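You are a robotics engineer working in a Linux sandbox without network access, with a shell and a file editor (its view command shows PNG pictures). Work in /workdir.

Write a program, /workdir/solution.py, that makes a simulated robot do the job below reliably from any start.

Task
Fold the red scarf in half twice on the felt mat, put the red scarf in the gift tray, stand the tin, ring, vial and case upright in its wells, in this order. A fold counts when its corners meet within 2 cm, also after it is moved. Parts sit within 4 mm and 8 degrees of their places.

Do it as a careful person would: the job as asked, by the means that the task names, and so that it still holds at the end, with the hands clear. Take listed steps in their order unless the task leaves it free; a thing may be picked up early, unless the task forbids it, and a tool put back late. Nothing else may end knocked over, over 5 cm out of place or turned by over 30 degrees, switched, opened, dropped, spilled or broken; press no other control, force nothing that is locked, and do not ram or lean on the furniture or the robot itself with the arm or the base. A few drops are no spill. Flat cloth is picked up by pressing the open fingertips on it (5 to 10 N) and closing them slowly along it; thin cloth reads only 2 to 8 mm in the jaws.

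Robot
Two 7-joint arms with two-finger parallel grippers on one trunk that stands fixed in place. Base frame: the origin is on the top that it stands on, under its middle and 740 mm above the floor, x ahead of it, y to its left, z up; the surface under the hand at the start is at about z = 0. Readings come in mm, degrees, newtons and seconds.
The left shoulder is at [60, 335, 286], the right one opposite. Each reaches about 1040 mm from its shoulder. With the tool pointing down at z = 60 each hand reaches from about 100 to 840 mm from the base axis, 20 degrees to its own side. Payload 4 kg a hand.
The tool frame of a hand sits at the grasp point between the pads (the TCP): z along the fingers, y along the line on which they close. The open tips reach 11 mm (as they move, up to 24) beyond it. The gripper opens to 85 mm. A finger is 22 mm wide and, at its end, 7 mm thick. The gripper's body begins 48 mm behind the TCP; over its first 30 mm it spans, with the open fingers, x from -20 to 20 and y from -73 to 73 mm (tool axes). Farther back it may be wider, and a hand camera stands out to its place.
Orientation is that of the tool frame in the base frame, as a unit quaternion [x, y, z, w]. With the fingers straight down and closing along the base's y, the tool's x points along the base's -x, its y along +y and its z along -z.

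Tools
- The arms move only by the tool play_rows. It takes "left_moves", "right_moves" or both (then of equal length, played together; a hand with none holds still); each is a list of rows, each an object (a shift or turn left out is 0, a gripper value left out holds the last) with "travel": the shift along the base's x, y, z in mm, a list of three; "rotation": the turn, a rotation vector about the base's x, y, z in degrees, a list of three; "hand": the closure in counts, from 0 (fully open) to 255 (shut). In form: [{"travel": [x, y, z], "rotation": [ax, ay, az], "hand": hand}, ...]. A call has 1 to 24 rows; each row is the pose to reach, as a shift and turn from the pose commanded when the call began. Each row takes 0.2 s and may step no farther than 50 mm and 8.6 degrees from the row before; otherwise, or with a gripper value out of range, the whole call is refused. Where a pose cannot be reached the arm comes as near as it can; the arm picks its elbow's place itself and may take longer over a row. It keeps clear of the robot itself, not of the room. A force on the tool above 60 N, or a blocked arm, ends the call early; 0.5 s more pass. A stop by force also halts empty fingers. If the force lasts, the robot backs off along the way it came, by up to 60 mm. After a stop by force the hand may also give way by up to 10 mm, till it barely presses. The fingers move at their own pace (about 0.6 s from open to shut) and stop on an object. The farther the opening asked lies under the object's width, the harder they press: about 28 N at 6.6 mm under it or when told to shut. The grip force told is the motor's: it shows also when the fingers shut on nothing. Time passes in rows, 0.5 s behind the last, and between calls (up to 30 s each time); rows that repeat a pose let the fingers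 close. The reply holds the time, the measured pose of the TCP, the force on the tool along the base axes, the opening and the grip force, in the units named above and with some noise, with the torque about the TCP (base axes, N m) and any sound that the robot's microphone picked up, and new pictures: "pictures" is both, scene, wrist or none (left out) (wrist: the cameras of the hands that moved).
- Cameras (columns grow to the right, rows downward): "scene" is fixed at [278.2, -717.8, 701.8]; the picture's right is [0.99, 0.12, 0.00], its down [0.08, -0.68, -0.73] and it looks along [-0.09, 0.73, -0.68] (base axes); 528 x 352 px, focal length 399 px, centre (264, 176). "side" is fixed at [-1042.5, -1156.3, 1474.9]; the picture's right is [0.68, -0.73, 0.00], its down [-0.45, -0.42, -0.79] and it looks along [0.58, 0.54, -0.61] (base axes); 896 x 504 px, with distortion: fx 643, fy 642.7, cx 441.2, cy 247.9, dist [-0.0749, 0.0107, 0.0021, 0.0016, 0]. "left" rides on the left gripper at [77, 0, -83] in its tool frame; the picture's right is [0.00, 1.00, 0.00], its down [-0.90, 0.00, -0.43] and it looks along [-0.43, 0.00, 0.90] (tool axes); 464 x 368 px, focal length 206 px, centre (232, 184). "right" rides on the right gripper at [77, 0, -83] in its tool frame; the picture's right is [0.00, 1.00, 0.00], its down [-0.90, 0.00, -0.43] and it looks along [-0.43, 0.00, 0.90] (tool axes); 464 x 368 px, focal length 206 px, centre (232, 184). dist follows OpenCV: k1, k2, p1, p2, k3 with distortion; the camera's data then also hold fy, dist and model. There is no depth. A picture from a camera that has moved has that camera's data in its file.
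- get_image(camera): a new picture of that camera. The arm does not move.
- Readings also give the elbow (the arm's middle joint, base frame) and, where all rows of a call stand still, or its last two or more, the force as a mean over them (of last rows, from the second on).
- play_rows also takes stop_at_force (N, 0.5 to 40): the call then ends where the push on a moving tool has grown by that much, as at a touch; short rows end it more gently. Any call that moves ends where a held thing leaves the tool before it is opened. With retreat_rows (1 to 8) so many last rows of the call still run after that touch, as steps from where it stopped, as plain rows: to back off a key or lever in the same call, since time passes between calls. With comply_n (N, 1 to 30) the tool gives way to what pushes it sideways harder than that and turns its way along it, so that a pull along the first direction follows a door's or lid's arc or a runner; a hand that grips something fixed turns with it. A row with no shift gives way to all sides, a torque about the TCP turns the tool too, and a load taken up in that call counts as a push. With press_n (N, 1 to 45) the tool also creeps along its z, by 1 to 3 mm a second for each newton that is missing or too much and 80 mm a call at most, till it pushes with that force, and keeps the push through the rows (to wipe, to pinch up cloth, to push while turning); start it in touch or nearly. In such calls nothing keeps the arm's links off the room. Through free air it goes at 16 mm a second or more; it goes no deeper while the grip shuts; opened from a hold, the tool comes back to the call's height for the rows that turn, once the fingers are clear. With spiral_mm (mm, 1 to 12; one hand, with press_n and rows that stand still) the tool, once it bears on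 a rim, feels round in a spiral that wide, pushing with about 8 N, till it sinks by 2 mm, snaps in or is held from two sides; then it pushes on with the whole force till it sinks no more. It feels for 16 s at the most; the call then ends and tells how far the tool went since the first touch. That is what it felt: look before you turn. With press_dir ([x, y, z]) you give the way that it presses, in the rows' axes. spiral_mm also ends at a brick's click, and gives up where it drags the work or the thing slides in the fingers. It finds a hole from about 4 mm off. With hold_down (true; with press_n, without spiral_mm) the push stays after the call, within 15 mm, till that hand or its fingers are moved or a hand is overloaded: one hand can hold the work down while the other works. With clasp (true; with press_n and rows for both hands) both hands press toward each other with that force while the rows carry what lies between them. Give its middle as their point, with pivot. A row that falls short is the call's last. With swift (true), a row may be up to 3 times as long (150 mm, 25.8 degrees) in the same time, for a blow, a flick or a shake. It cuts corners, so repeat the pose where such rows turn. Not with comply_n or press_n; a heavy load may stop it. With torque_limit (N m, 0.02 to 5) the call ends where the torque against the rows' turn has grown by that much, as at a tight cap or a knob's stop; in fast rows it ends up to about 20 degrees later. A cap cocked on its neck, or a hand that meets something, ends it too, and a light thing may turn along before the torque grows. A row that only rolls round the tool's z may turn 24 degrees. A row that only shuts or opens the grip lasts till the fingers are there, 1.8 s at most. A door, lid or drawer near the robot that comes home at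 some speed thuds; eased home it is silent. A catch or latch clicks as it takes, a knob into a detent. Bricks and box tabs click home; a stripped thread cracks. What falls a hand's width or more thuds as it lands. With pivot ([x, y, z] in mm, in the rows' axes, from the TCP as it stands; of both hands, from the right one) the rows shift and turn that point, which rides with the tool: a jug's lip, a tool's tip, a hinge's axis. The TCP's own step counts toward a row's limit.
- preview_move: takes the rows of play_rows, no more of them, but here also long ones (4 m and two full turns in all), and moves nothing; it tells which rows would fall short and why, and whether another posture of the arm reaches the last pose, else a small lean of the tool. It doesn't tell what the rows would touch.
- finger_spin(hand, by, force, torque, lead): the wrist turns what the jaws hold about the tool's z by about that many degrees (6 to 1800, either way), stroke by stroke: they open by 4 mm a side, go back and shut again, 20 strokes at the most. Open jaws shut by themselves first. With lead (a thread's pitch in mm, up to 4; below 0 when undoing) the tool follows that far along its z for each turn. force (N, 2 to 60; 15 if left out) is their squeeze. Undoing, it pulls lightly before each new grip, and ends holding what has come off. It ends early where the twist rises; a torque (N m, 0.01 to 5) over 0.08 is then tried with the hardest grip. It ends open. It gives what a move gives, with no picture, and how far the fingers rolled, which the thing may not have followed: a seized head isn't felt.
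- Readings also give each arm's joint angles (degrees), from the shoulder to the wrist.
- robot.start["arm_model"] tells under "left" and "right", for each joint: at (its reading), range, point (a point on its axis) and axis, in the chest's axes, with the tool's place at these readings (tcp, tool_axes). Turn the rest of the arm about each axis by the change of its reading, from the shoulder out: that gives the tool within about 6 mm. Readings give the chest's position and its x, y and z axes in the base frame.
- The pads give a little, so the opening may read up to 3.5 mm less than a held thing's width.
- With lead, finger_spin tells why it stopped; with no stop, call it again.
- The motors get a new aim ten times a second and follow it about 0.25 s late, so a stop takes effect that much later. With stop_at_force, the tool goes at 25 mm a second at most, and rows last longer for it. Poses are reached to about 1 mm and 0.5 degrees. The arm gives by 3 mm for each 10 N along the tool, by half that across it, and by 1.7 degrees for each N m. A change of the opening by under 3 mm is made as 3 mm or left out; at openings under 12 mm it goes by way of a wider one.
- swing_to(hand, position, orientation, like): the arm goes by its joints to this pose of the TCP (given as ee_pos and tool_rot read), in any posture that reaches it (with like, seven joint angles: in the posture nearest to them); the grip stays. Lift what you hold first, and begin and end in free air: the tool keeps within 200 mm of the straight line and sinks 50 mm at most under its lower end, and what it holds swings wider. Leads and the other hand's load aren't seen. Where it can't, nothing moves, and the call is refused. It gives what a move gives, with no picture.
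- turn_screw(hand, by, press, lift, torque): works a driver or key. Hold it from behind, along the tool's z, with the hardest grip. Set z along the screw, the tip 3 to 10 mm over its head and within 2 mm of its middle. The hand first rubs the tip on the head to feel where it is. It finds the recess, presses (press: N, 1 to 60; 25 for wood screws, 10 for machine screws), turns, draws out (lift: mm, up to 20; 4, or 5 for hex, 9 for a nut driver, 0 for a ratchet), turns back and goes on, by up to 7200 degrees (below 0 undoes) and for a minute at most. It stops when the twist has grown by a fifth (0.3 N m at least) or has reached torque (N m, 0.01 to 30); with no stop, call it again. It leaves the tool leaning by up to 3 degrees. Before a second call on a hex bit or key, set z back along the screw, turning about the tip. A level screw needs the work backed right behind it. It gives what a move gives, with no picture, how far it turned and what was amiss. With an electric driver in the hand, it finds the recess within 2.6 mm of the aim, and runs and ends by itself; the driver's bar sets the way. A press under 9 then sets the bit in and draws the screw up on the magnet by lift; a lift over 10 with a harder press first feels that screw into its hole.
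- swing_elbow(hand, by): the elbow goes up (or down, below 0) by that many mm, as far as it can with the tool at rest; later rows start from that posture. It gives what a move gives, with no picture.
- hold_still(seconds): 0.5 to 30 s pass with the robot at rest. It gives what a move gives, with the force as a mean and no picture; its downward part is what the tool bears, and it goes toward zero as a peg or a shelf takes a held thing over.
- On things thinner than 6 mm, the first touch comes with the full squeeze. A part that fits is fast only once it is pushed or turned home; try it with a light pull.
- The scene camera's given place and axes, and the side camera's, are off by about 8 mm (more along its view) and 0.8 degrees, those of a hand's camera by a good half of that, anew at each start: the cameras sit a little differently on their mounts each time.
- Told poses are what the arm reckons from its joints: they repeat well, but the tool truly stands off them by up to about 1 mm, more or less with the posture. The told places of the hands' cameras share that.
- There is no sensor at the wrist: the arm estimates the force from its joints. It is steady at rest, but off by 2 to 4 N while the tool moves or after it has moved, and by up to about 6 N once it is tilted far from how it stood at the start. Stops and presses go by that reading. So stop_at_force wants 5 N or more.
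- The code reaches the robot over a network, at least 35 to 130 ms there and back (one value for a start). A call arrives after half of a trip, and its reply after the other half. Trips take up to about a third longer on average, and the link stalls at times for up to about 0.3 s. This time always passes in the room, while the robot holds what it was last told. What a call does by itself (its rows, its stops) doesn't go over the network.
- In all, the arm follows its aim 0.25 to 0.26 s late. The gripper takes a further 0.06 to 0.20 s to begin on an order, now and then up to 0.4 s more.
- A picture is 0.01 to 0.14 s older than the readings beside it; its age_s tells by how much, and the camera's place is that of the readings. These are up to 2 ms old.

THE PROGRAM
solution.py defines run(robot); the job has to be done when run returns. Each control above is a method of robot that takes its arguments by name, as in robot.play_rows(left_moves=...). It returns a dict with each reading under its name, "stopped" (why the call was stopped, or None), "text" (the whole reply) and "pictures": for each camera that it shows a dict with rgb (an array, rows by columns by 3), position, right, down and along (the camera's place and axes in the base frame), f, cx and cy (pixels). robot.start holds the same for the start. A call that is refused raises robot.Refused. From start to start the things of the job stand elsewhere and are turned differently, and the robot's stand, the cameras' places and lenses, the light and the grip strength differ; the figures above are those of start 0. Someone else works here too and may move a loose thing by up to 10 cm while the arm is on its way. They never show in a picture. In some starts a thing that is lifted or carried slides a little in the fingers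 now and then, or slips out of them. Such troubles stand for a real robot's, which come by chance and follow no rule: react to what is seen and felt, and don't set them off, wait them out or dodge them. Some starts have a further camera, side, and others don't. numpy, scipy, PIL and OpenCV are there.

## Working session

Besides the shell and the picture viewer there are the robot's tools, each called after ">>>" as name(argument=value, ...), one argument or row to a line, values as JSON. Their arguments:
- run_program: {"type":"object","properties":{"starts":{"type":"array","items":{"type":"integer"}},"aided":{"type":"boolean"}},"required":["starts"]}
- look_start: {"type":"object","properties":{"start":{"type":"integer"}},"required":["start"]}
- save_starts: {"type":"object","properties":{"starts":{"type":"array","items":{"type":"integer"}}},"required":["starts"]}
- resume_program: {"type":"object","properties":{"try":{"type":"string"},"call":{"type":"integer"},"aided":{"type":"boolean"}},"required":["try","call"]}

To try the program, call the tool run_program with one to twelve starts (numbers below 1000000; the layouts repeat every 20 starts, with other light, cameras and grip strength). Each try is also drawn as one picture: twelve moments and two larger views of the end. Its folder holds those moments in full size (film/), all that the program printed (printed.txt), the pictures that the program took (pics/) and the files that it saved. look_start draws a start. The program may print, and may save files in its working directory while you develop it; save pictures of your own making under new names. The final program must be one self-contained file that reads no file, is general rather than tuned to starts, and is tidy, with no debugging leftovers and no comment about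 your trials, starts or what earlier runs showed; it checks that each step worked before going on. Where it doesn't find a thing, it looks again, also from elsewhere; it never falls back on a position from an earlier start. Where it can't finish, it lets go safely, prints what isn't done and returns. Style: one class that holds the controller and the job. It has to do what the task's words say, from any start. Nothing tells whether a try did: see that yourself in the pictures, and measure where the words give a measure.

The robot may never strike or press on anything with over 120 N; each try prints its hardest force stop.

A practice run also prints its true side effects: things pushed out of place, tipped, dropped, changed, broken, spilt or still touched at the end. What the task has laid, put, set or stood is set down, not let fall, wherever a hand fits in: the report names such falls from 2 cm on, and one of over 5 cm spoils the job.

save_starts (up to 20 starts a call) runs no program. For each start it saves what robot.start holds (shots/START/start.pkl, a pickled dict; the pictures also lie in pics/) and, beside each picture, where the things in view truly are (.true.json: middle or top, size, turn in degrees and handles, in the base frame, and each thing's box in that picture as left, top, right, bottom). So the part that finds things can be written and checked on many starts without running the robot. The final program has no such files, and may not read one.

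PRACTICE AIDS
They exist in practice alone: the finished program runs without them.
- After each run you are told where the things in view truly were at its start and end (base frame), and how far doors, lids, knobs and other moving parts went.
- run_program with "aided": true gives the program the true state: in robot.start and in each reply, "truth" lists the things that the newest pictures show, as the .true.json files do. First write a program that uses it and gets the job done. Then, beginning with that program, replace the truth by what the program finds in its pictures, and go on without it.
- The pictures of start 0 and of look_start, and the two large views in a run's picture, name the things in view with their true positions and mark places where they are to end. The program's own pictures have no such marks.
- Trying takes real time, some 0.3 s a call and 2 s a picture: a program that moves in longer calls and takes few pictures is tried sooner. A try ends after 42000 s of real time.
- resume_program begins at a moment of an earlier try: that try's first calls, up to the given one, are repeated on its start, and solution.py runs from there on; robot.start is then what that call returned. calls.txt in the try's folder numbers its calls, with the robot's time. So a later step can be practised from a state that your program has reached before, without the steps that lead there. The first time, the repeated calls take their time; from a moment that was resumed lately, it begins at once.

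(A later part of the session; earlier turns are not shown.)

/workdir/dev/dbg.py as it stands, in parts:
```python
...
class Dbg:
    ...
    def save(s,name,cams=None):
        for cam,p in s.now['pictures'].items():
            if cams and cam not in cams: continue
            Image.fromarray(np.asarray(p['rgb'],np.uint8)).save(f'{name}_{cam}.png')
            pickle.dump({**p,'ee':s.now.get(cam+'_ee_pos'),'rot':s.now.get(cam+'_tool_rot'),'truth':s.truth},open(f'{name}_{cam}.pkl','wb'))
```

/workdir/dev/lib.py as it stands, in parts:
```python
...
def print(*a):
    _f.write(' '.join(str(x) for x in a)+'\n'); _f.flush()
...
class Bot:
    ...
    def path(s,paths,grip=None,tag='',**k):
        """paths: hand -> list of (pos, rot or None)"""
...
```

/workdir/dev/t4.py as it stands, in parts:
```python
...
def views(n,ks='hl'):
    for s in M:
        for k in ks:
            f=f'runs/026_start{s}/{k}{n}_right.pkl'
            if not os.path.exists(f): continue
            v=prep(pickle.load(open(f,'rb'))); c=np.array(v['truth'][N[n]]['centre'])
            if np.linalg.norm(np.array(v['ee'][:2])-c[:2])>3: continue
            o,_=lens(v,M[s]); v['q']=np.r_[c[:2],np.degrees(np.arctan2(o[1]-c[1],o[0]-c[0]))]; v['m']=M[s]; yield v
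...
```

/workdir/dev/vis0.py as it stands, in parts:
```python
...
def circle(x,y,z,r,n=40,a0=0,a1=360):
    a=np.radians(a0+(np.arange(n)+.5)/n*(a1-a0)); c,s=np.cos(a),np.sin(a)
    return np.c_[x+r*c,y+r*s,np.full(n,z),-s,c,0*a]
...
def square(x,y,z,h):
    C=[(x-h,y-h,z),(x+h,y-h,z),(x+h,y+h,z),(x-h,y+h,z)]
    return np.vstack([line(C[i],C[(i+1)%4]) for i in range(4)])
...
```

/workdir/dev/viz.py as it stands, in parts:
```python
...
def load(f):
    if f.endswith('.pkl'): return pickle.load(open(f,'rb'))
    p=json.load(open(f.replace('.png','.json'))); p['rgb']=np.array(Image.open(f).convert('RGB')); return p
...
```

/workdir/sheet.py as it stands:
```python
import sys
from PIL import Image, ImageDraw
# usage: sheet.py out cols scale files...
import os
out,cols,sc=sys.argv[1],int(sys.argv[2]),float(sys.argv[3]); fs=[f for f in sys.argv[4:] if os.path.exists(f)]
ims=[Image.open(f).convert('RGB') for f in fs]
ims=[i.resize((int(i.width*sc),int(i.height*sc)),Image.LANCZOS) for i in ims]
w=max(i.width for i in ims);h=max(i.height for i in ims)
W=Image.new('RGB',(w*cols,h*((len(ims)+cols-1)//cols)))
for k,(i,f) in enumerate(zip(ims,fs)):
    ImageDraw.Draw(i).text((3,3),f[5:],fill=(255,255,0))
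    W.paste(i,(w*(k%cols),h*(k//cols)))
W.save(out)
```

View /tmp/a.png

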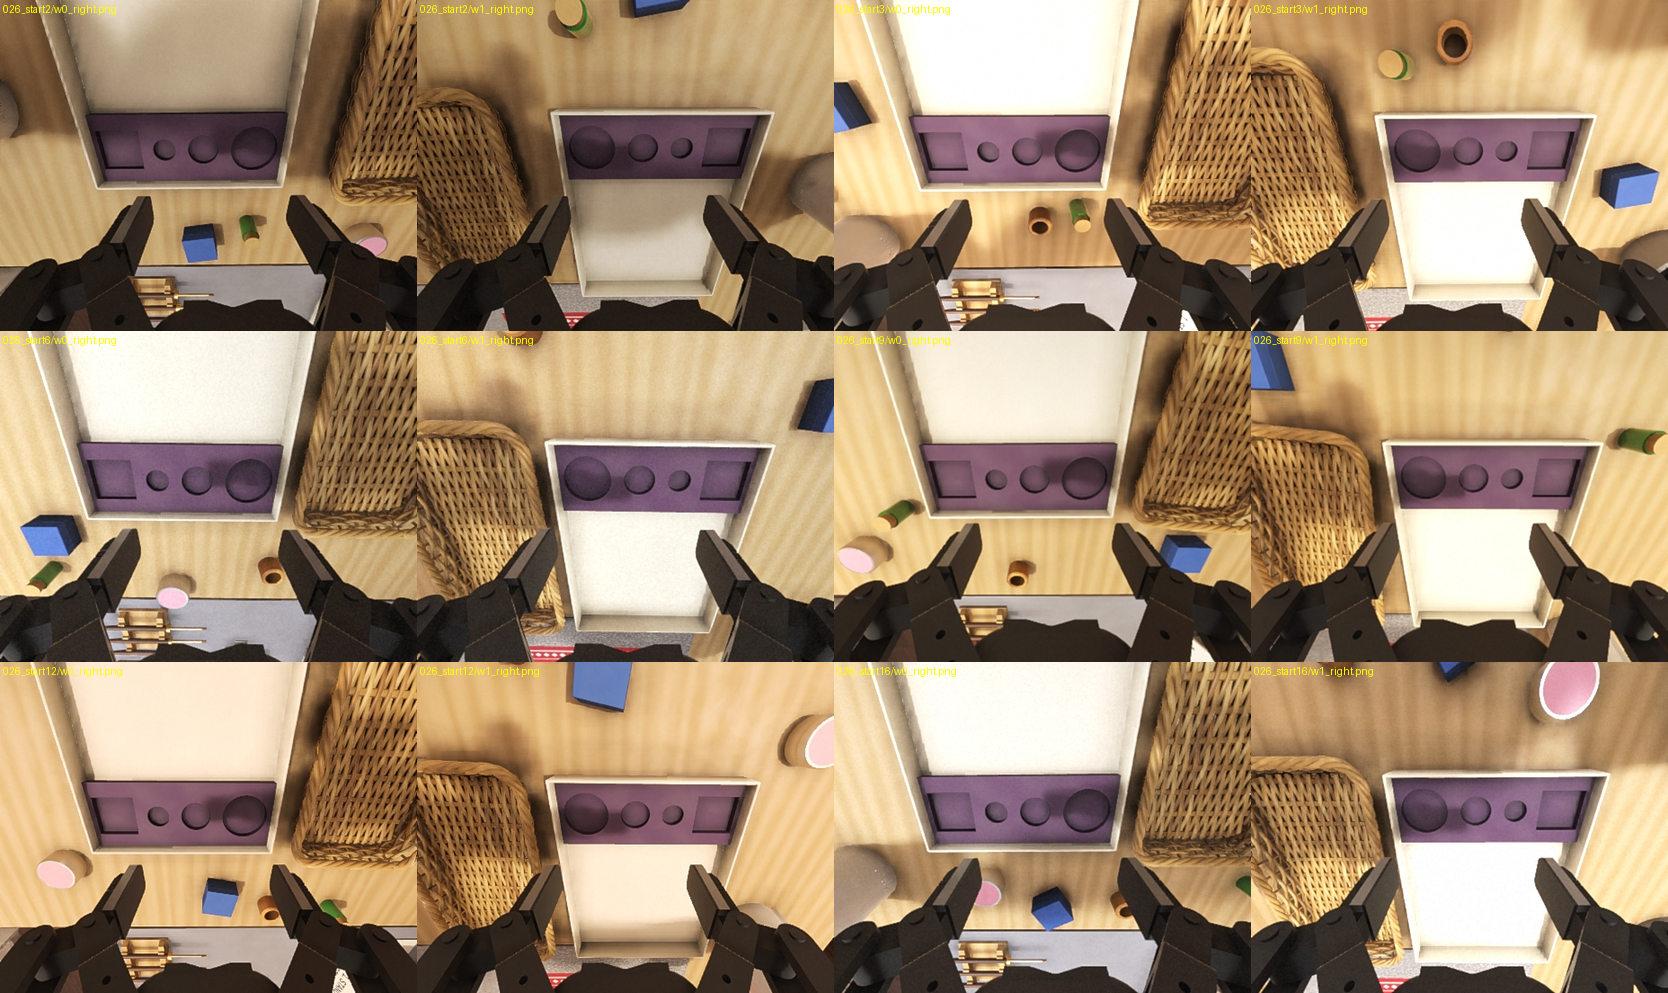

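```bash
cd /workdir && cat > dev/p0_head.py <<'E'
"""Fold the red scarf twice, lay it in the gift tray and stand four parts in the tray's wells.

Lengths are in mm, angles in degrees, forces in newtons, all in the base frame unless said otherwise.
A hand's yaw is 0 with its camera toward -x and its jaws closing along y; its tilt leans it toward its camera.
The pose of a thing is (x, y, z of its foot, roll, pitch, yaw).
"""
import cv2
import numpy as np
from scipy.ndimage import map_coordinates, maximum_filter
from scipy.optimize import least_squares
from scipy.spatial.transform import Rotation as Rot

SIDES = {"left": 1, "right": -1}
UP = np.array([0.0, 0.0, 1.0])
DOWN = Rot.from_quat([0, 1, 0, 0])
WRIST = 309.0                   # from the TCP back to the wrist's centre
NEAR, FAR = 250.0, 712.0        # distances of the wrist from the shoulder at which the arm works well

SCARF, MAT = 360.0, 3.5         # side of the scarf, height at which it lies
INSERT_TOP, WELL_FLOOR = 16.0, 8.0
BAY = 147.0                     # from the row of wells to the middle of the tray's free bay
PARTS = {                       # width, height, place of the well along the row; in the order of the task
    "tin": (50.0, 25.0, 74.0),
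    "ring": (32.0, 26.0, 16.5),
    "vial": (23.0, 42.0, -27.5),
    "case": (44.0, 29.0, -77.0),
}

# Pictures are read in three tones: log brightness, log red over green and log blue over green.
LIGHT, RED, BLUE = np.eye(3)
CUES = {                        # the tone in which a part stands out, and the size and height of that patch
    "tin": (RED + BLUE, 20.0, 25.0),
    "ring": (-LIGHT, 9.0, 26.0),
    "vial": (-RED - 0.5 * BLUE, 8.0, 24.0),
    "case": (BLUE - RED, 24.0, 22.0),
}


class Job:
    """Controller and job. A step that cannot be done raises RuntimeError, which work() reports."""

    def __init__(self, robot):
        self.robot = robot
        self.now = robot.start
        self.model = {s: {k: np.array(v, float) for k, v in robot.start["arm_model"][s].items()} for s in SIDES}
        self.chest = np.array(robot.start["chest position"], float)
        self.chest_axes = np.array(robot.start["chest axes"], float).T
        self.shoulder = {s: self.chest + self.chest_axes @ self.model[s]["point"][1] for s in SIDES}
        self.mount = {s: np.zeros(6) for s in SIDES}
        self.scarf = {}
        self.insert = None
        self.loose = {}
        self.done = []

E
cat > dev/p2_vision.py <<'E'
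    # ------------------------------------------------------------------ pictures

    @staticmethod
    def develop(picture):
        """A view: the picture's tones and the camera as the arm tells it."""
        rgb = np.asarray(picture["rgb"], np.float32)
        logs = np.log(cv2.GaussianBlur(rgb, (0, 0), 0.6) + 6)
        return {"tones": np.dstack([logs.mean(2), logs[..., 0] - logs[..., 1], logs[..., 2] - logs[..., 1]]),
                "redness": rgb[..., 0] - rgb[..., 1],
                "told": (np.array(picture["position"], float),
                         np.array([picture[k] for k in ("right", "down", "along")], float).T),
                "f": picture["f"], "centre": np.array([picture["cx"], picture["cy"]]) - 0.5}

    @staticmethod
    def mounted(view, mount):
        """The view with its camera corrected by a shift and a turn on its mount."""
        eye, axes = view["told"]
        return dict(view, eye=eye + axes @ mount[:3], axes=axes @ Rot.from_rotvec(np.radians(mount[3:])).as_matrix())

    def look(self, side):
        reply = self.rows({side: [{}]}, pictures="wrist")
        return self.mounted(self.develop(reply["pictures"][side]), self.mount[side])

    @staticmethod
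    def project(view, points):
        local = (points - view["eye"]) @ view["axes"]
        return view["f"] * local[..., :2] / np.maximum(local[..., 2:], 1e-3) + view["centre"]

    @staticmethod
    def ground(view, pixels, z):
        """Where the rays through these pixels meet the level z; rays that do not go down end far away."""
        rays = np.c_[(pixels - view["centre"]) / view["f"], np.ones(len(pixels))] @ view["axes"].T
        return view["eye"][:2] + rays[:, :2] * (z - view["eye"][2]) / np.minimum(rays[:, 2:], -1e-3)

    @staticmethod
    def sample(image, pixels):
        """Values between the pixels; NaN outside the picture."""
        if image.ndim == 3:
            return np.stack([Job.sample(image[..., k], pixels) for k in range(3)], -1)
        return map_coordinates(image, [pixels[..., 1], pixels[..., 0]], order=1, cval=np.nan)

    @staticmethod
    def heading(angle):
        return np.array([np.cos(np.radians(angle)), np.sin(np.radians(angle))])

    @staticmethod
    def bearing(vector):
        return float(np.degrees(np.arctan2(vector[1], vector[0])))

    @staticmethod
    def turned(vectors, angle):
        c, s = Job.heading(angle)
        return np.asarray(vectors, float) @ np.array([[c, s], [-s, c]])

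    # ------------------------------------------------------------------ seeing the scarf

    @staticmethod
    def cloth(view):
        """Mask of the largest red patch, with the dots of its pattern filled."""
        tones = view["tones"]
        red = ((tones[..., 1] > 0.65) & (tones[..., 2] > -0.25)).astype(np.uint8)
        red = cv2.morphologyEx(red, cv2.MORPH_CLOSE, np.ones((5, 5), np.uint8))
        patches = cv2.findContours(red, cv2.RETR_EXTERNAL, cv2.CHAIN_APPROX_NONE)[0]
        mask = np.zeros_like(red)
        if patches:
            cv2.drawContours(mask, [max(patches, key=cv2.contourArea)], 0, 1, -1)
        return mask

    def hem(self, view):
        """Pixels, to a fraction, at which the scarf borders on the mat."""
        contours = cv2.findContours(self.cloth(view), cv2.RETR_EXTERNAL, cv2.CHAIN_APPROX_NONE)[0]
        if not contours or len(contours[0]) < 40:
            return np.empty((0, 2))
        border = contours[0][:, 0].astype(float)
        along = np.roll(border, -4, 0) - np.roll(border, 4, 0)
        outward = np.c_[-along[:, 1], along[:, 0]] / np.maximum(np.linalg.norm(along, axis=1), 1e-6)[:, None]
        probes = border[:, None] + np.arange(-3, 3.01, 0.5)[:, None] * outward[:, None]
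        redness, tones = self.sample(view["redness"], probes), self.sample(view["tones"], probes)
        inner, outer = redness[:, :3].max(1), redness[:, -1]
        on_mat = ((tones[:, -1, 0] > tones[:, 0, 0] - 0.35) & (tones[:, -1, 1] < 0.25) & (tones[:, -1, 2] > -0.35)
                  & (inner - outer > 20))
        share = np.clip((redness - outer[:, None]) / np.maximum(inner - outer, 1)[:, None], 0, 1)
        return (border + (0.5 * share[:, 3:].sum(1) - 1.75)[:, None] * outward)[on_mat]

    def flat_scarf(self, views):
        """Rough middle and angle of the flat scarf, or None unless all of it shows."""
        points = np.vstack([self.ground(v, self.hem(v), MAT) for v in views]).astype(np.float32)
        if len(points) < 100:
            return None
        middle, size, angle = cv2.minAreaRect(points)
        if np.abs(np.array(size) - SCARF).max() > 30:
            return None
        return np.r_[middle, (angle + 45) % 90 - 45]

    def calibrate(self, views, square):
        """Finds the camera's mount and the scarf's square that agree best with its hem in all views."""
        hems = [self.hem(v)[::2] for v in views]

        def misfit(x):
            points = np.vstack([self.ground(self.mounted(v, x[:6]), h, MAT) for v, h in zip(views, hems)])
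            return np.r_[np.abs(self.turned(points - x[6:8], -x[8])).max(1) - x[9] / 2, x[:3] / 5, x[3:6] / 0.5]

        rough = least_squares(misfit, np.r_[np.zeros(6), square, SCARF], loss="soft_l1", f_scale=5)
        fine = least_squares(misfit, rough.x, loss="cauchy", f_scale=0.6)
        return fine.x[:6], fine.x[6:9], float(np.percentile(np.abs(fine.fun), 80))

    # ------------------------------------------------------------------ seeing rigid things
    # A thing is drawn as edge points: place, direction, and the mix of tones that rises by 1 to the right of it.

    @staticmethod
    def arc(radius, z, rise, middle=(0.0, 0.0), toward=0.0, span=360.0, count=32):
        angles = np.radians(toward + ((np.arange(count) + 0.5) / count - 0.5) * span)
        c, s = np.cos(angles), np.sin(angles)
        return np.c_[middle[0] + radius * c, middle[1] + radius * s, np.full(count, z), -s, c, np.zeros(count),
                     np.tile(rise, (count, 1))]

    @staticmethod
    def stroke(start, end, rise, count=8):
        start, span = np.array(start, float), np.subtract(end, start)
        return np.c_[start + np.linspace(0.14, 0.86, count)[:, None] * span,
                     np.tile(np.r_[span / np.linalg.norm(span), rise], (count, 1))]

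    def drawing(self, name, eye):
        """The edges of a thing, in its own frame, that a camera at eye sees."""
        if name == "tin":
            return np.vstack([self.arc(24.1, 25.0, -BLUE / 0.13), self.arc(20.5, 25.0, -RED / 0.08)])
        if name == "ring":
            return self.arc(10.55, 26.3, LIGHT / 0.3)
        if name == "vial":
            near = self.bearing(eye)
            flank = 11.1 * self.heading(near + 90)
            return np.vstack([self.arc(8.6, 31.3, (-RED - 0.2 * LIGHT) / 0.2, toward=near, span=130, count=16),
                              self.arc(9.85, 41.4, -LIGHT / 0.15, toward=near, span=170, count=12),
                              self.stroke(np.r_[flank, 0], np.r_[flank, 30], (RED + 0.2 * LIGHT) / 0.15),
                              self.stroke(np.r_[-flank, 30], np.r_[-flank, 0], (RED + 0.2 * LIGHT) / 0.15)])
        if name == "case":
            width, height, _ = PARTS[name]
            corners = np.array([np.r_[self.heading(45 + 90 * k) * width / 2 ** 0.5, z]
                                for z in (0, height) for k in range(4)])
            faces = [(4, 5, 6, 7), (3, 2, 1, 0)] + [(k, (k + 1) % 4, (k + 1) % 4 + 4, k + 4) for k in range(4)]
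            facing = [f for f in faces if np.cross(corners[f[1]] - corners[f[0]], corners[f[2]] - corners[f[1]])
                      @ (eye - corners[f[0]]) > 0]
            sides = [(f[k], f[(k + 1) % 4]) for f in facing for k in range(4)]
            return np.vstack([self.stroke(corners[a], corners[b], (RED - BLUE) / 0.35)
                              for a, b in sides if (b, a) not in sides])
        edges = [self.stroke((106, 41.4, INSERT_TOP), (-106, 41.4, INSERT_TOP), (LIGHT - RED) / 0.3, 24)]
        for part, (width, _, place) in PARTS.items():
            if part in self.done:
                continue
            if part == "case":
                rim = [np.r_[self.heading(45 + 90 * k) * (width + 2) / 2 ** 0.5 + (place, 0), INSERT_TOP]
                       for k in range(5)]
                edges += [self.stroke(a, b, LIGHT / 0.12) for a, b in zip(rim, rim[1:])]
            else:
                edges.append(self.arc(width / 2 + 1, INSERT_TOP, LIGHT / 0.12, (place, 0)))
        return np.vstack(edges)

    @staticmethod
    def attitude(pose):
        return Rot.from_euler("zyx", pose[:2:-1], degrees=True)

    def seen_edges(self, view, name, pose):
        return self.drawing(name, self.attitude(pose).inv().apply(view["eye"] - pose[:3]))

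    def imaged(self, view, edges, pose):
        """Pixels of the edge points of a thing at this pose, and the normals there."""
        turn = self.attitude(pose).as_matrix().T
        points = edges[:, :3] @ turn + pose[:3]
        pixels = self.project(view, points)
        along = self.project(view, points + 0.5 * edges[:, 3:6] @ turn) - pixels
        return pixels, np.c_[-along[:, 1], along[:, 0]] / np.maximum(np.linalg.norm(along, axis=1), 1e-9)[:, None]

    def contrast(self, view, edges, pixels, normals):
        step = self.sample(view["tones"], pixels + normals) - self.sample(view["tones"], pixels - normals)
        return np.nan_to_num((step * edges[:, 6:]).sum(-1))

    def snap(self, view, name, pose, reach):
        """Slides a thing's drawing over the picture by up to reach pixels; gives the best pose and its support."""
        edges = self.seen_edges(view, name, pose)
        pixels, normals = self.imaged(view, edges, pose)
        grid = np.arange(-reach, reach + 0.1, max(1.0, reach / 8))
        shifts = np.stack(np.meshgrid(grid, grid), -1).reshape(-1, 2)
        support = np.clip(self.contrast(view, edges, pixels + shifts[:, None], normals), -1, 1).mean(1)
        level = pose[2] + edges[:, 2].mean()
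        anchor = self.project(view, np.r_[pose[:2], level])
        place = self.ground(view, anchor + shifts[[support.argmax()]], level)[0]
        return np.r_[place, pose[2:]], support.max()

    def fit(self, views, name, pose, free=None, reaches=(4, 2)):
        """Draws a thing onto the nearest edges in the views; gives its pose and the share of it that shows."""
        pose = np.array(pose, float)
        free = list(free or ((0, 1, 5) if name in ("case", "insert") else (0, 1)))
        for reach in reaches:
            matches = []
            for view in views:
                edges = self.seen_edges(view, name, pose)
                pixels, normals = self.imaged(view, edges, pose)
                steps = np.arange(-reach - 0.5, reach + 0.51, 0.5)
                rise = self.contrast(view, edges, pixels + steps[:, None, None] * normals, normals)
                best = (rise * np.exp(-0.5 * (steps[:, None] / reach) ** 2))[1:-1].argmax(0) + 1
                before, peak, after = (rise[best + k, np.arange(len(best))] for k in (-1, 0, 1))
                nudge = np.clip(0.25 * (after - before) / np.maximum(2 * peak - before - after, 1e-6), -0.5, 0.5)
                matches.append((view, edges, pixels + (steps[best] + nudge)[:, None] * normals, normals,
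                                np.sqrt(np.clip(peak, 0, 1))))

            def misfit(change, start=pose, matches=matches):
                trial = start.copy()
                trial[free] += change
                return np.concatenate([((self.imaged(v, e, trial)[0] - found) * n).sum(1) * weight
                                       for v, e, found, n, weight in matches] + [change / 100])

            pose[free] += least_squares(misfit, np.zeros(len(free)), loss="cauchy", f_scale=reach / 5).x
        rises = [self.contrast(v, e, *self.imaged(v, e, pose)) for v, e, *_ in matches]
        return pose, float(np.clip(np.concatenate(rises), -1, 1).mean())

    def find_insert(self, view):
        """Pose of the purple insert, its y toward the tray's bay, or None."""
        tones = view["tones"]
        purple = ((tones[..., 1] > 0.17) & (tones[..., 1] < 0.55) & (tones[..., 2] > 0.11)).astype(np.uint8)
        purple = cv2.morphologyEx(purple, cv2.MORPH_OPEN, np.ones((3, 3), np.uint8))
        for patch in cv2.findContours(purple, cv2.RETR_EXTERNAL, cv2.CHAIN_APPROX_NONE)[0]:
            points = self.ground(view, patch[:, 0].astype(float), INSERT_TOP).astype(np.float32)
            middle, size, angle = cv2.minAreaRect(points)
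            if 180 < max(size) < 230 and 50 < min(size) < 100:
                angle += 90 * (size[1] > size[0])
                starts = [self.snap(view, "insert", np.r_[middle, 0, 0, 0, (a + 180) % 360 - 180], 8)[0]
                          for a in (angle, angle + 180)]
                pose, support = max((self.fit([view], "insert", p) for p in starts), key=lambda found: found[1])
                if support > 0.35:
                    return pose
        return None

    def in_tray_frame(self, point):
        return self.turned(point[:2] - self.insert[:2], -self.insert[5])

    def find_part(self, view, name, near=None, within=130.0):
        """Pose of a part that stands on the table beside the tray (and within reach of near), or None."""
        tone, size, level = CUES[name]
        scale = view["f"] / (view["eye"][2] - level)
        cue = (view["tones"] @ tone).astype(np.float32)
        blobs = cv2.GaussianBlur(cue, (0, 0), 0.5 * size * scale) - cv2.GaussianBlur(cue, (0, 0), 1.2 * size * scale)
        rows, columns = np.nonzero((blobs == maximum_filter(blobs, 7)) & (blobs > 0.02))
        order = np.argsort(-blobs[rows, columns])
        starts = []
        for place in self.ground(view, np.c_[columns, rows][order].astype(float), level):
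            x, y = self.in_tray_frame(place)
            if (abs(x) < 109 and -44 < y < 256) or abs(x) > 450 or not -290 < y < 260:
                continue
            if near is None or np.linalg.norm(place - near[:2]) < within:
                starts += [self.snap(view, name, np.r_[place, 0, 0, 0, yaw], round(12 * scale))
                           for yaw in (range(0, 90, 10) if name == "case" else (0,))]
            if len(starts) >= 30:
                break
        fits = [self.fit([view], name, pose) for pose, _ in sorted(starts, key=lambda start: -start[1])[:3]]
        return max(fits, key=lambda found: found[1], default=(None, 0))

E
cat > dev/build.py <<'E'
import glob,os
d=os.path.dirname(os.path.abspath(__file__))
open(d+'/core.py','w').write(''.join(open(f).read() for f in sorted(glob.glob(d+'/p[0-9]_*.py'))))
E
cat > dev/tv1.py <<'E'
import sys,glob,pickle,time; sys.path.insert(0,'/workdir/dev')
import build
from core import *
np.set_printoptions(precision=1,suppress=True,linewidth=200)
NAMES=dict(tin='hair pin tin',ring='wooden scarf ring',vial='glitter vial',case='brooch case')
def job():
    j=Job.__new__(Job); j.done=[]; j.loose={}; return j
if __name__=='__main__':
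  res={n:[] for n in NAMES}
  for s in (0,2,3,5,6,8,9,12,16,18):
    j=job(); L=lambda n:pickle.load(open(f'/workdir/runs/026_start{s}/{n}_right.pkl','rb'))
    V=[j.mounted(j.develop(L(n)),np.zeros(6)) for n in ('s0','c0','c1','c2','c3')]
    t=time.time(); sq=j.flat_scarf(V); m,sq2,e=j.calibrate(V,sq); T=L('w0')['truth']
    ins=j.find_insert(j.mounted(V[0],m)); W=[j.mounted(j.develop(L(n)),m) for n in ('w0','w1')]
    f=[j.find_insert(w) for w in W]; p,sc=j.fit(W,'insert',f[0]); tt=np.r_[T['gift tray']['centre'][:2],0,0,0,0]-[0,107,0,0,0,0]
    print(s,j.flat_scarf(V[:1]),sq2,round(e,2),'ins',*[None if q is None else (q-tt)[[0,1,5]] for q in (ins,*f,p)],round(sc,2),round(time.time()-t,1))
    j.insert=p
    for f in sorted(glob.glob(f'/workdir/runs/026_start{s}/[sphlw]*_right.pkl')):
        P=pickle.load(open(f,'rb')); v=j.mounted(j.develop(P),m)
        for n,full in NAMES.items():
            if full not in P['truth']: continue
            c=np.array(P['truth'][full]['centre']); uv=j.project(v,c); vis=10<uv[0]<454 and 10<uv[1]<225
            t=time.time(); q,sc=j.find_part(v,n)
            res[n].append((s,os.path.basename(f)[:-10] if (os:=__import__('os')) else 0,vis,sc,999 if q is None else np.linalg.norm(q[:2]-c[:2]),None if q is None else q[:2]-c[:2],0 if q is None else (q[5]-P['truth'][full]['yaw']+45)%90-45,time.time()-t,q))
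  pickle.dump(res,open('/tmp/res.pkl','wb'))
  for n,R in res.items():
    good=[r for r in R if r[4]<8]; bad=[r for r in R if r[4]>=8]
    print(n,'n',len(R),'good',len(good),'score pct',np.percentile([r[3] for r in good],[0,5,20,50])*100,'err',np.percentile([r[4] for r in good],[50,90,100]),'time',np.mean([r[7] for r in R]).round(2))
    print('  top false',[(r[0],r[1],r[2],round(r[3],2),r[8][:2].round().tolist()) for r in sorted(bad,key=lambda r:-r[3])[:6]])
    print('  missed visible',[(r[0],r[1]) for r in bad if r[2]])
    print('  own low view',[(r[0],round(r[3],2),r[5].round(1).tolist(),round(r[6],1) if n=='case' else '') for r in R if r[1]=='l'+n and r[5] is not None])
E
timeout 570 python3 dev/tv1.py
```

```text
0 None [400.1 353.6   0. ] 0.86 ins [ 0.1 -0.2 -0. ] [0.3 0.2 0. ] [ 0.2 -0.2  0. ] [ 0.2 -0.   0.1] 0.94 0.6
2 [401.6 149.4   0.4] [400.  153.8  -0. ] 0.24 ins [-0.5 -0.   0. ] [ 0.3  0.2 -0.1] [ 0.1 -0.5  0.1] [ 0.2 -0.1 -0. ] 0.92 0.4
3 None [398.9 353.2   0. ] 0.61 ins [-1.1 -1.   0.1] [-0.4 -0.2  0.1] [-0.4 -0.2  0. ] [-0.4 -0.2  0.1] 0.96 0.5
5 None [400.  352.6  -0.1] 0.67 ins [-1.  -1.8  0. ] [ 0.3 -0.6 -0. ] [-0.6 -0.9 -0.1] [-0.2 -0.7 -0. ] 0.96 0.6
6 [403.4 -48.9  -0.4] [400.2 -46.8   0.1] 0.43 ins [ 0.6 -0.1  0.1] [ 0.1  0.1 -0. ] [ 0.2  0.2 -0. ] [ 0.1  0.2 -0. ] 0.98 0.5
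8 None [397.7 353.6   0.1] 0.36 ins [-1.5 -0.3  0.2] [-0.9 -0.4  0.1] [-0.7  0.3  0.1] [-0.8 -0.1  0.2] 0.98 0.4
9 [ 352.2 -100.5    0.1] [350.4 -96.1   0.1] 0.46 ins [1.7 1.2 0.1] [ 1.3 -0.4  0.1] [ 1.3 -0.9  0.3] [ 1.3 -0.5  0.1] 0.95 0.5
12 [347.9   5.8  -0.1] [350.1   3.3  -0. ] 0.39 ins [-0.2 -0.3  0.2] [-0.2 -0.9 -0. ] [ 0.1 -1.4 -0.1] [-0.1 -1.1 -0.1] 0.97 0.5
16 None [400.2 303.5   0.1] 12.42 ins [ 0.6 -1.2  0.1] [0.9 0.3 0. ] [ 0.6 -0.9  0.1] [0.8 0.1 0. ] 0.89 0.5
18 None [349.7 353.5   0. ] 0.35 ins [ 0.3 -0.9 -0.1] [0.7 0.4 0.1] [ 0.6 -0.2  0.1] [0.7 0.2 0.1] 0.93 0.5
tin n 128 good 90 score pct [27.9 41.4 62.  90.7] err [0.9 1.7 4.8] time 0.19
  top false [(18, 'lcase', np.False_, 0.34, [-77.0, -151.0]), (9, 'hcase', np.False_, 0.31, [390.0, -624.0]), (9, 'lring', np.False_, 0.31, [236.0, -783.0]), (6, 's0', np.False_, 0.31, [-63.0, -627.0]), (5, 'p1', np.False_, 0.3, [-76.0, -84.0]), (5, 'lvial', np.False_, 0.3, [-57.0, -162.0])]
  missed visible []
  own low view [(0, 0.96, [-0.1, 0.8], ''), (2, 1.0, [0.6, 0.5], ''), (3, 0.5, [-1.1, -0.3], ''), (5, 0.87, [-0.2, -1.0], ''), (6, 0.88, [0.0, -0.7], ''), (8, 1.0, [-0.9, 1.0], ''), (9, 1.0, [4.8, 0.6], ''), (12, 1.0, [-0.5, -0.6], ''), (16, 1.0, [0.4, 0.2], ''), (18, 1.0, [0.8, 0.0], '')]
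ring n 128 good 87 score pct [ 75.   95.2 100.  100. ] err [0.8 1.5 3.4] time 0.19
  top false [(0, 'lvial', np.False_, 0.99, [160.0, -467.0]), (6, 's0', np.False_, 0.86, [110.0, -702.0]), (9, 's0', np.False_, 0.86, [106.0, -651.0]), (16, 'ltin', np.False_, 0.83, [-34.0, -2.0]), (6, 'lcase', np.False_, 0.82, [241.0, -910.0]), (2, 'htin', np.False_, 0.8, [385.0, -498.0])]
  missed visible [(9, 'hvial')]
  own low view [(0, 1.0, [-0.0, 0.7], ''), (2, 0.99, [0.1, -0.5], ''), (3, 1.0, [-0.1, 0.7], ''), (5, 0.92, [0.6, 0.1], ''), (6, 1.0, [0.3, -0.5], ''), (8, 1.0, [-1.3, -0.5], ''), (9, 1.0, [1.2, -0.5], ''), (12, 1.0, [-0.5, -1.0], ''), (16, 1.0, [0.8, -0.4], ''), (18, 1.0, [1.2, 0.3], '')]
vial n 128 good 82 score pct [28.6 54.6 75.9 87.2] err [1.1 1.7 3.4] time 0.23
  top false [(18, 'lvial', np.True_, 0.9, [454.0, -345.0]), (16, 's0', np.False_, 0.57, [316.0, -411.0]), (8, 'p0', np.True_, 0.56, [533.0, -319.0]), (16, 'ltin', np.False_, 0.54, [308.0, -381.0]), (16, 'p1', np.False_, 0.5, [361.0, -383.0]), (18, 'lring', np.False_, 0.49, [176.0, -247.0])]
  missed visible [(0, 'htin'), (3, 'lring'), (8, 'p0'), (9, 'hring'), (18, 'lvial')]
  own low view [(0, 0.84, [0.4, 0.7], ''), (2, 0.73, [-0.2, -0.3], ''), (3, 0.58, [-0.2, -0.1], ''), (5, 0.77, [0.4, -0.9], ''), (6, 0.76, [-0.8, -0.3], ''), (8, 0.83, [-1.2, -0.0], ''), (9, 0.72, [0.5, -0.7], ''), (12, 0.81, [-1.7, -0.3], ''), (16, 0.87, [0.2, 0.2], ''), (18, 0.9, [-21.5, -10.0], '')]
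case n 128 good 96 score pct [35.3 55.7 83.6 94.4] err [2.1 4.6 7.6] time 0.33
  top false [(8, 'htin', np.False_, 0.51, [128.0, -425.0]), (9, 'ltin', np.False_, 0.48, [53.0, -876.0]), (3, 'hring', np.False_, 0.47, [134.0, -426.0]), (9, 'htin', np.False_, 0.46, [52.0, -876.0]), (9, 'hvial', np.False_, 0.44, [-83.0, -771.0]), (3, 'hvial', np.False_, 0.43, [138.0, -426.0])]
  missed visible []
  own low view [(0, 0.99, [-0.3, -0.9], np.float64(-1.4)), (2, 0.97, [-1.7, 0.0], np.float64(0.1)), (3, 0.93, [-0.5, -0.5], np.float64(-2.8)), (5, 1.0, [0.4, -1.4], np.float64(-0.4)), (6, 0.93, [-0.7, -2.1], np.float64(-0.1)), (8, 0.99, [-0.2, -1.2], np.float64(-0.6)), (9, 0.94, [1.4, -1.6], np.float64(-2.6)), (12, 0.88, [-0.7, -1.2], np.float64(-3.0)), (16, 1.0, [0.2, -0.1], np.float64(-0.3)), (18, 0.94, [-0.4, 0.2], np.float64(0.0))]
```

```bash
cd /workdir && cat > /tmp/t2.py <<'E'
import sys; sys.path.insert(0,'/workdir/dev')
from tv1 import *
from PIL import Image
M=pickle.load(open('/workdir/dev/mounts.pkl','rb')); j=job()
def crop(s,pic,name,pose=None,K=5,R=36):
    P=pickle.load(open(f'/workdir/runs/026_start{s}/{pic}_right.pkl','rb')); v=j.mounted(j.develop(P),np.array(M[s]))
    if pose is None:
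        t=P['truth'][NAMES[name]]; pose=np.r_[t['centre'][:2],0,0,0,t['yaw']]
    uv,n=j.imaged(v,j.seen_edges(v,name,pose),pose); c=uv.mean(0).astype(int)
    im=np.pad(np.asarray(P['rgb'],np.uint8),((60,60),(60,60),(0,0)))[c[1]-R+60:c[1]+R+60,c[0]-R+60:c[0]+R+60]
    if im.shape[:2]!=(2*R,2*R): im=np.zeros((2*R,2*R,3),np.uint8)
    im=cv2.resize(im,None,fx=K,fy=K,interpolation=cv2.INTER_CUBIC)
    for q in uv: cv2.circle(im,tuple(((q-c+R+.5)*K).astype(int)),1,(255,0,0),-1)
    return im
A=[crop(s,'lcase','case',K=3,R=50) for s in (0,2,3,6,9)]
B=[crop(s,p,'ring',np.r_[x,y,0,0,0,0],K=5,R=30) for s,p,x,y in ((0,'lvial',160,-467),(6,'s0',110,-702),(9,'s0',106,-651),(16,'ltin',-34,-2),(2,'htin',385,-498))]
C=[crop(s,p,'vial',K=5,R=30) for s,p in ((0,'htin'),(3,'lring'),(8,'p0'),(9,'hring'),(3,'lvial'))]
Image.fromarray(np.vstack([np.hstack(A),np.hstack(B),np.hstack(C)])).save('/tmp/a.png')
E
python3 /tmp/t2.py;  python3 sheet.py /tmp/b.png 5 0.7 runs/026_start16/{s0,c0,c1,c2,c3}_right.png
```

```text
(no output)
```

View /tmp/a.png

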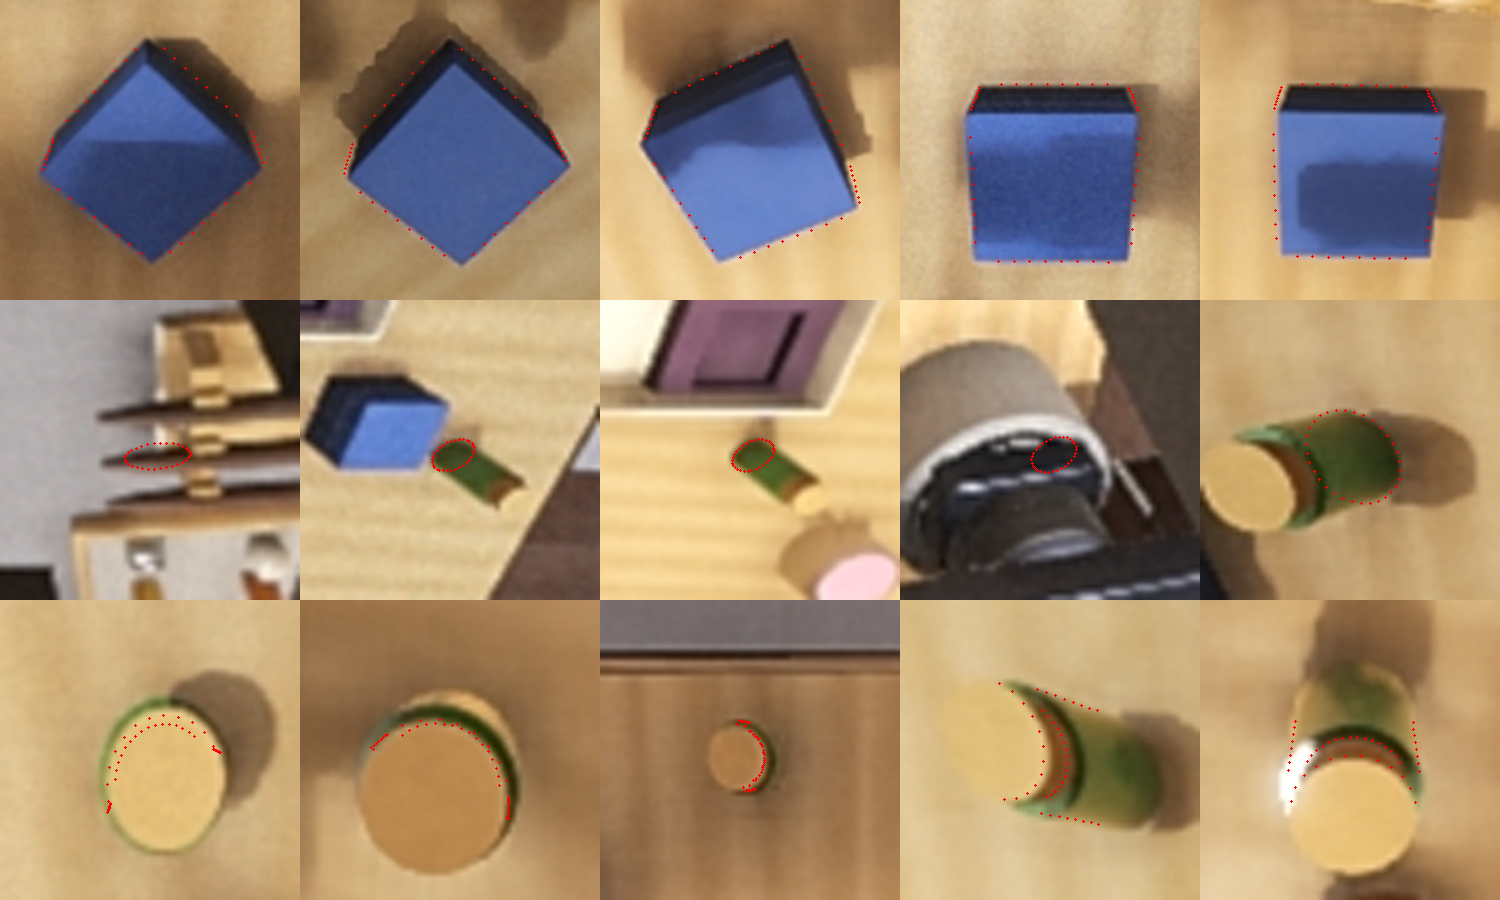

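View /tmp/b.png

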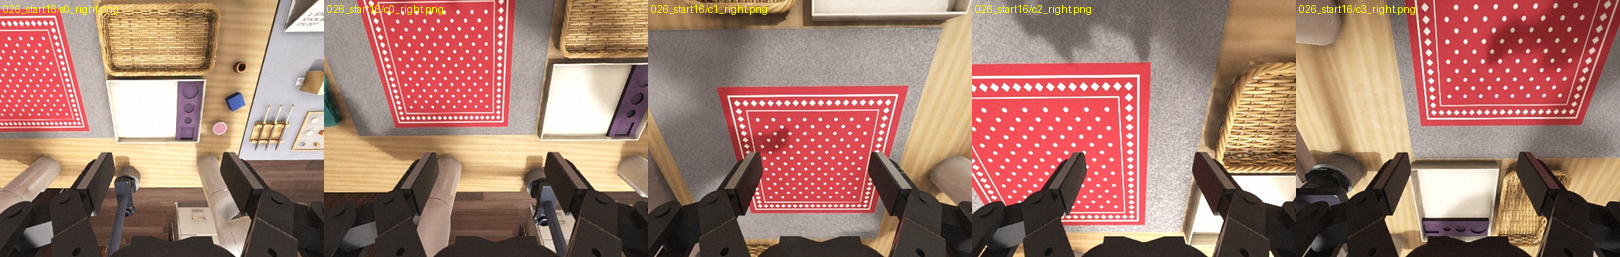

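```bash
cd /workdir && python3 - <<'E'
import re
p='dev/p0_head.py'; s=open(p).read()
s=s[:s.index('CUES = {')]+'''CUES = {    # the tone in which a part stands out, that patch's size and height, and its ranges of red and blue
    "tin": (RED + BLUE, 20.0, 25.0, (0.04, 0.65), (-0.14, 0.22)),
    "ring": (-LIGHT, 9.0, 26.0, (0.11, 1.2), (-1.3, -0.08)),
    "vial": (-RED - 0.5 * BLUE, 8.0, 24.0, (-1.0, 0.15), (-1.5, -0.2)),
    "case": (BLUE - RED, 24.0, 22.0, (-0.8, -0.04), (0.15, 1.2)),
}
'''+s[s.index('\n\nclass Job'):]
open(p,'w').write(s)
p='dev/p2_vision.py'; s=open(p).read()
s=s.replace("cv2.MORPH_CLOSE, np.ones((5, 5), np.uint8))\n        patches","cv2.MORPH_CLOSE, np.ones((9, 9), np.uint8))\n        patches")
s=s.replace("tone, size, level = CUES[name]","tone, size, level, reds, blues = CUES[name]")
s=s.replace("""        rows, columns = np.nonzero((blobs == maximum_filter(blobs, 7)) & (blobs > 0.02))
""","""        _, red, blue = cv2.split(cv2.GaussianBlur(view["tones"], (0, 0), 1.0))
        tinted = (reds[0] < red) & (red < reds[1]) & (blues[0] < blue) & (blue < blues[1])
        rows, columns = np.nonzero((blobs == maximum_filter(blobs, 7)) & (blobs > 0.02) & tinted)
""")
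s=s.replace("not -290 < y < 260","not -245 < y < 260")
s=s.replace("""            return np.vstack([self.stroke(corners[a], corners[b], (RED - BLUE) / 0.35)
                              for a, b in sides if (b, a) not in sides])""","""            return np.vstack([self.stroke(corners[a], corners[b], *CASE(a, b, (b, a) in sides))
                              for a, b in sides if (b, a) not in sides or (min(a, b) > 3 and b == (a + 1) % 4 + 4)])""")
open(p,'w').write(s)
E
cat > /tmp/t3.py <<'E'
import sys; sys.path.insert(0,'/workdir/dev')
from tv1 import *
import core
M=pickle.load(open('/workdir/dev/mounts.pkl','rb')); j=job()
RB=RED-BLUE
opts={'sil':lambda a,b,inner:(RB*0,2) if inner else (RB/.35,8),
 'top':lambda a,b,inner:(-LIGHT/.3,10) if inner else (RB/.35,10) if min(a,b)>3 else (RB*0,2),
 'top+':lambda a,b,inner:(-LIGHT/.3,10) if inner else (RB/.35,10) if min(a,b)>3 else ((LIGHT+.5*RB)/.5,5),
 'sil+':lambda a,b,inner:(RB*0,2) if inner else (RB/.35,10) if min(a,b)>3 else ((LIGHT+.5*RB)/.5,8),
 'top2':lambda a,b,inner:(-LIGHT/.3,10) if inner else (RB/.35,10) if min(a,b)>3 else ((LIGHT+RB)/.7,8)}
D=[]
for s in M:
    for pic in ('lcase','hcase','p0'):
        P=pickle.load(open(f'/workdir/runs/026_start{s}/{pic}_right.pkl','rb')); D.append((pic,j.mounted(j.develop(P),np.array(M[s])),P['truth']['brooch case']))
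for k,f in opts.items():
    core.CASE=f
    for pic in ('lcase','hcase','p0'):
        E=[]
        for p,v,t in D:
            if p!=pic: continue
            pose=np.r_[t['centre'][:2],0,0,0,t['yaw']]; q,sc=j.fit([v],'case',pose+[1,-1,0,0,0,3]); E.append(np.r_[(q-pose)[[0,1,5]],sc*10])
        E=np.array(E); print(k,pic,'mean',E.mean(0),'sd',E.std(0),'maxabs',np.abs(E[:,:3]).max(0),'min',E[:,3].min().round(1))
E
python3 /tmp/t3.py
```

```text
sil lcase mean [-0.3 -0.8 -1.2  8.9] sd [0.8 0.7 1.2 0.4] maxabs [1.8 2.1 3. ] min 8.4
sil hcase mean [-0.3 -1.5 -0.6  9.2] sd [0.8 1.1 0.9 0.3] maxabs [2.  3.2 2. ] min 8.7
sil p0 mean [-0.   1.1  0.8  9.1] sd [2.5 1.6 5.6 0.6] maxabs [ 4.2  4.9 14.7] min 7.7
top lcase mean [-0.   0.3 -0.2  8.4] sd [0.8 0.6 0.4 0.4] maxabs [1.5 1.  0.7] min 7.5
top hcase mean [ 0.1  0.4 -0.3  8.4] sd [0.7 0.6 0.3 0.4] maxabs [1.6 1.1 0.8] min 7.7
top p0 mean [ 0.  -0.2 -0.1  8. ] sd [0.7 0.5 0.3 0.6] maxabs [1.3 1.  0.8] min 6.4
top+ lcase mean [-0.1  0.2 -0.3  9.7] sd [0.8 0.6 0.4 0.3] maxabs [1.4 0.9 1.1] min 9.1
top+ hcase mean [ 0.1  0.3 -0.2  9.7] sd [0.7 0.5 0.5 0.2] maxabs [1.7 1.1 1.3] min 9.2
top+ p0 mean [ 0.  -0.1 -0.1  9.4] sd [0.7 0.6 0.7 0.7] maxabs [1.2 1.1 1.3] min 7.9
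sil+ lcase mean [-0.1 -0.4 -0.8  9.2] sd [0.7 0.4 0.8 0.3] maxabs [1.3 1.1 2.2] min 8.6
sil+ hcase mean [ 0.  -0.4 -0.4  9.3] sd [0.6 0.4 0.7 0.3] maxabs [1.5 1.1 1.3] min 8.6
sil+ p0 mean [0.1 0.1 0.1 9.1] sd [1.1 0.8 2.5 0.5] maxabs [2.1 1.3 5.9] min 7.7
top2 lcase mean [-0.1  0.2 -0.5  9.6] sd [0.8 0.5 0.4 0.3] maxabs [1.4 0.9 1.5] min 9.2
top2 hcase mean [ 0.1  0.2 -0.3  9.7] sd [0.7 0.5 0.8 0.2] maxabs [1.8 1.  1.7] min 9.4
top2 p0 mean [ 0.  -0.  -0.1  9.6] sd [0.6 0.6 1.1 0.4] maxabs [1.1 1.2 1.8] min 8.5
```

```bash
cd /workdir && python3 - <<'E'
p='dev/p2_vision.py'; s=open(p).read()
a=s.index('        if name == "case":\n            width, height'); b=s.index('        edges = [self.stroke((106')
s=s[:a]+'''        if name == "case":
            return self.square(44.0, 29.0, (RED - BLUE - KK * LIGHT) / 0.4)
'''+s[b:]
a=s.index('            if part == "case":\n                rim'); b=s.index('        return np.vstack(edges)')
s=s[:a]+'''            if part == "case":
                edges.append(self.square(width + 2, INSERT_TOP, LIGHT / 0.12, (place, 0)))
            else:
                edges.append(self.arc(width / 2 + 1, INSERT_TOP, LIGHT / 0.12, (place, 0)))
'''+s[b:]
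s=s.replace('''    def drawing(self''','''    def square(self, side, z, rise, middle=(0.0, 0.0)):
        corners = [np.r_[self.heading(45 + 90 * k) * side / 2 ** 0.5 + middle, z] for k in range(5)]
        return np.vstack([self.stroke(a, b, rise, 10) for a, b in zip(corners, corners[1:])])

    def drawing(self''')
open(p,'w').write(s)
s=open('/tmp/t3.py').read()
a=s.index('opts={'); b=s.index('D=[]')
s=s[:a]+'opts={k:k for k in (.3,.5,.7,1.0)}\n'+s[b:].replace('core.CASE=f','core.KK=f')
open('/tmp/t3.py','w').write(s)
E
python3 /tmp/t3.py
```

```text
0.3 lcase mean [ 0.3  0.7 -0.5  9.3] sd [0.9 0.9 0.6 0.4] maxabs [2.  1.6 1.4] min 8.8
0.3 hcase mean [ 0.3  1.3 -0.   9.7] sd [1.3 1.3 0.5 0.4] maxabs [2.5 3.  0.9] min 9.0
0.3 p0 mean [ 0.  -0.6  0.1  9.4] sd [1.1 0.7 0.9 0.6] maxabs [1.8 1.7 2.3] min 8.4
0.5 lcase mean [ 0.2  0.6 -0.4  9.6] sd [0.9 0.8 0.5 0.3] maxabs [2.  1.4 1.4] min 9.2
0.5 hcase mean [ 0.2  1.3 -0.   9.9] sd [1.2 1.2 0.6 0.2] maxabs [2.2 2.7 0.8] min 9.5
0.5 p0 mean [ 0.1 -1.   0.1  9.8] sd [1.3 0.8 0.7 0.2] maxabs [3.  2.6 1.5] min 9.5
0.7 lcase mean [ 0.1  0.5 -0.3  9.7] sd [0.9 0.8 0.5 0.5] maxabs [2.  1.3 1.2] min 8.3
0.7 hcase mean [ 0.3  1.2 -0.  10. ] sd [1.  1.1 0.6 0.1] maxabs [2.  2.4 0.8] min 9.8
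0.7 p0 mean [-0.2 -0.8  0.   9.9] sd [1.6 0.6 0.8 0.2] maxabs [3.1 1.4 1.6] min 9.2
1.0 lcase mean [ 0.2  0.3 -0.   9.4] sd [1.  0.8 1.  0.7] maxabs [2.3 1.2 2.2] min 7.8
1.0 hcase mean [ 0.2  0.9 -0.3  9.9] sd [0.9 0.9 0.6 0.1] maxabs [1.7 1.9 1.1] min 9.6
1.0 p0 mean [-0.1 -0.6  0.2  9.7] sd [1.3 0.5 1.  0.3] maxabs [2.6 1.3 2.4] min 9.1
```

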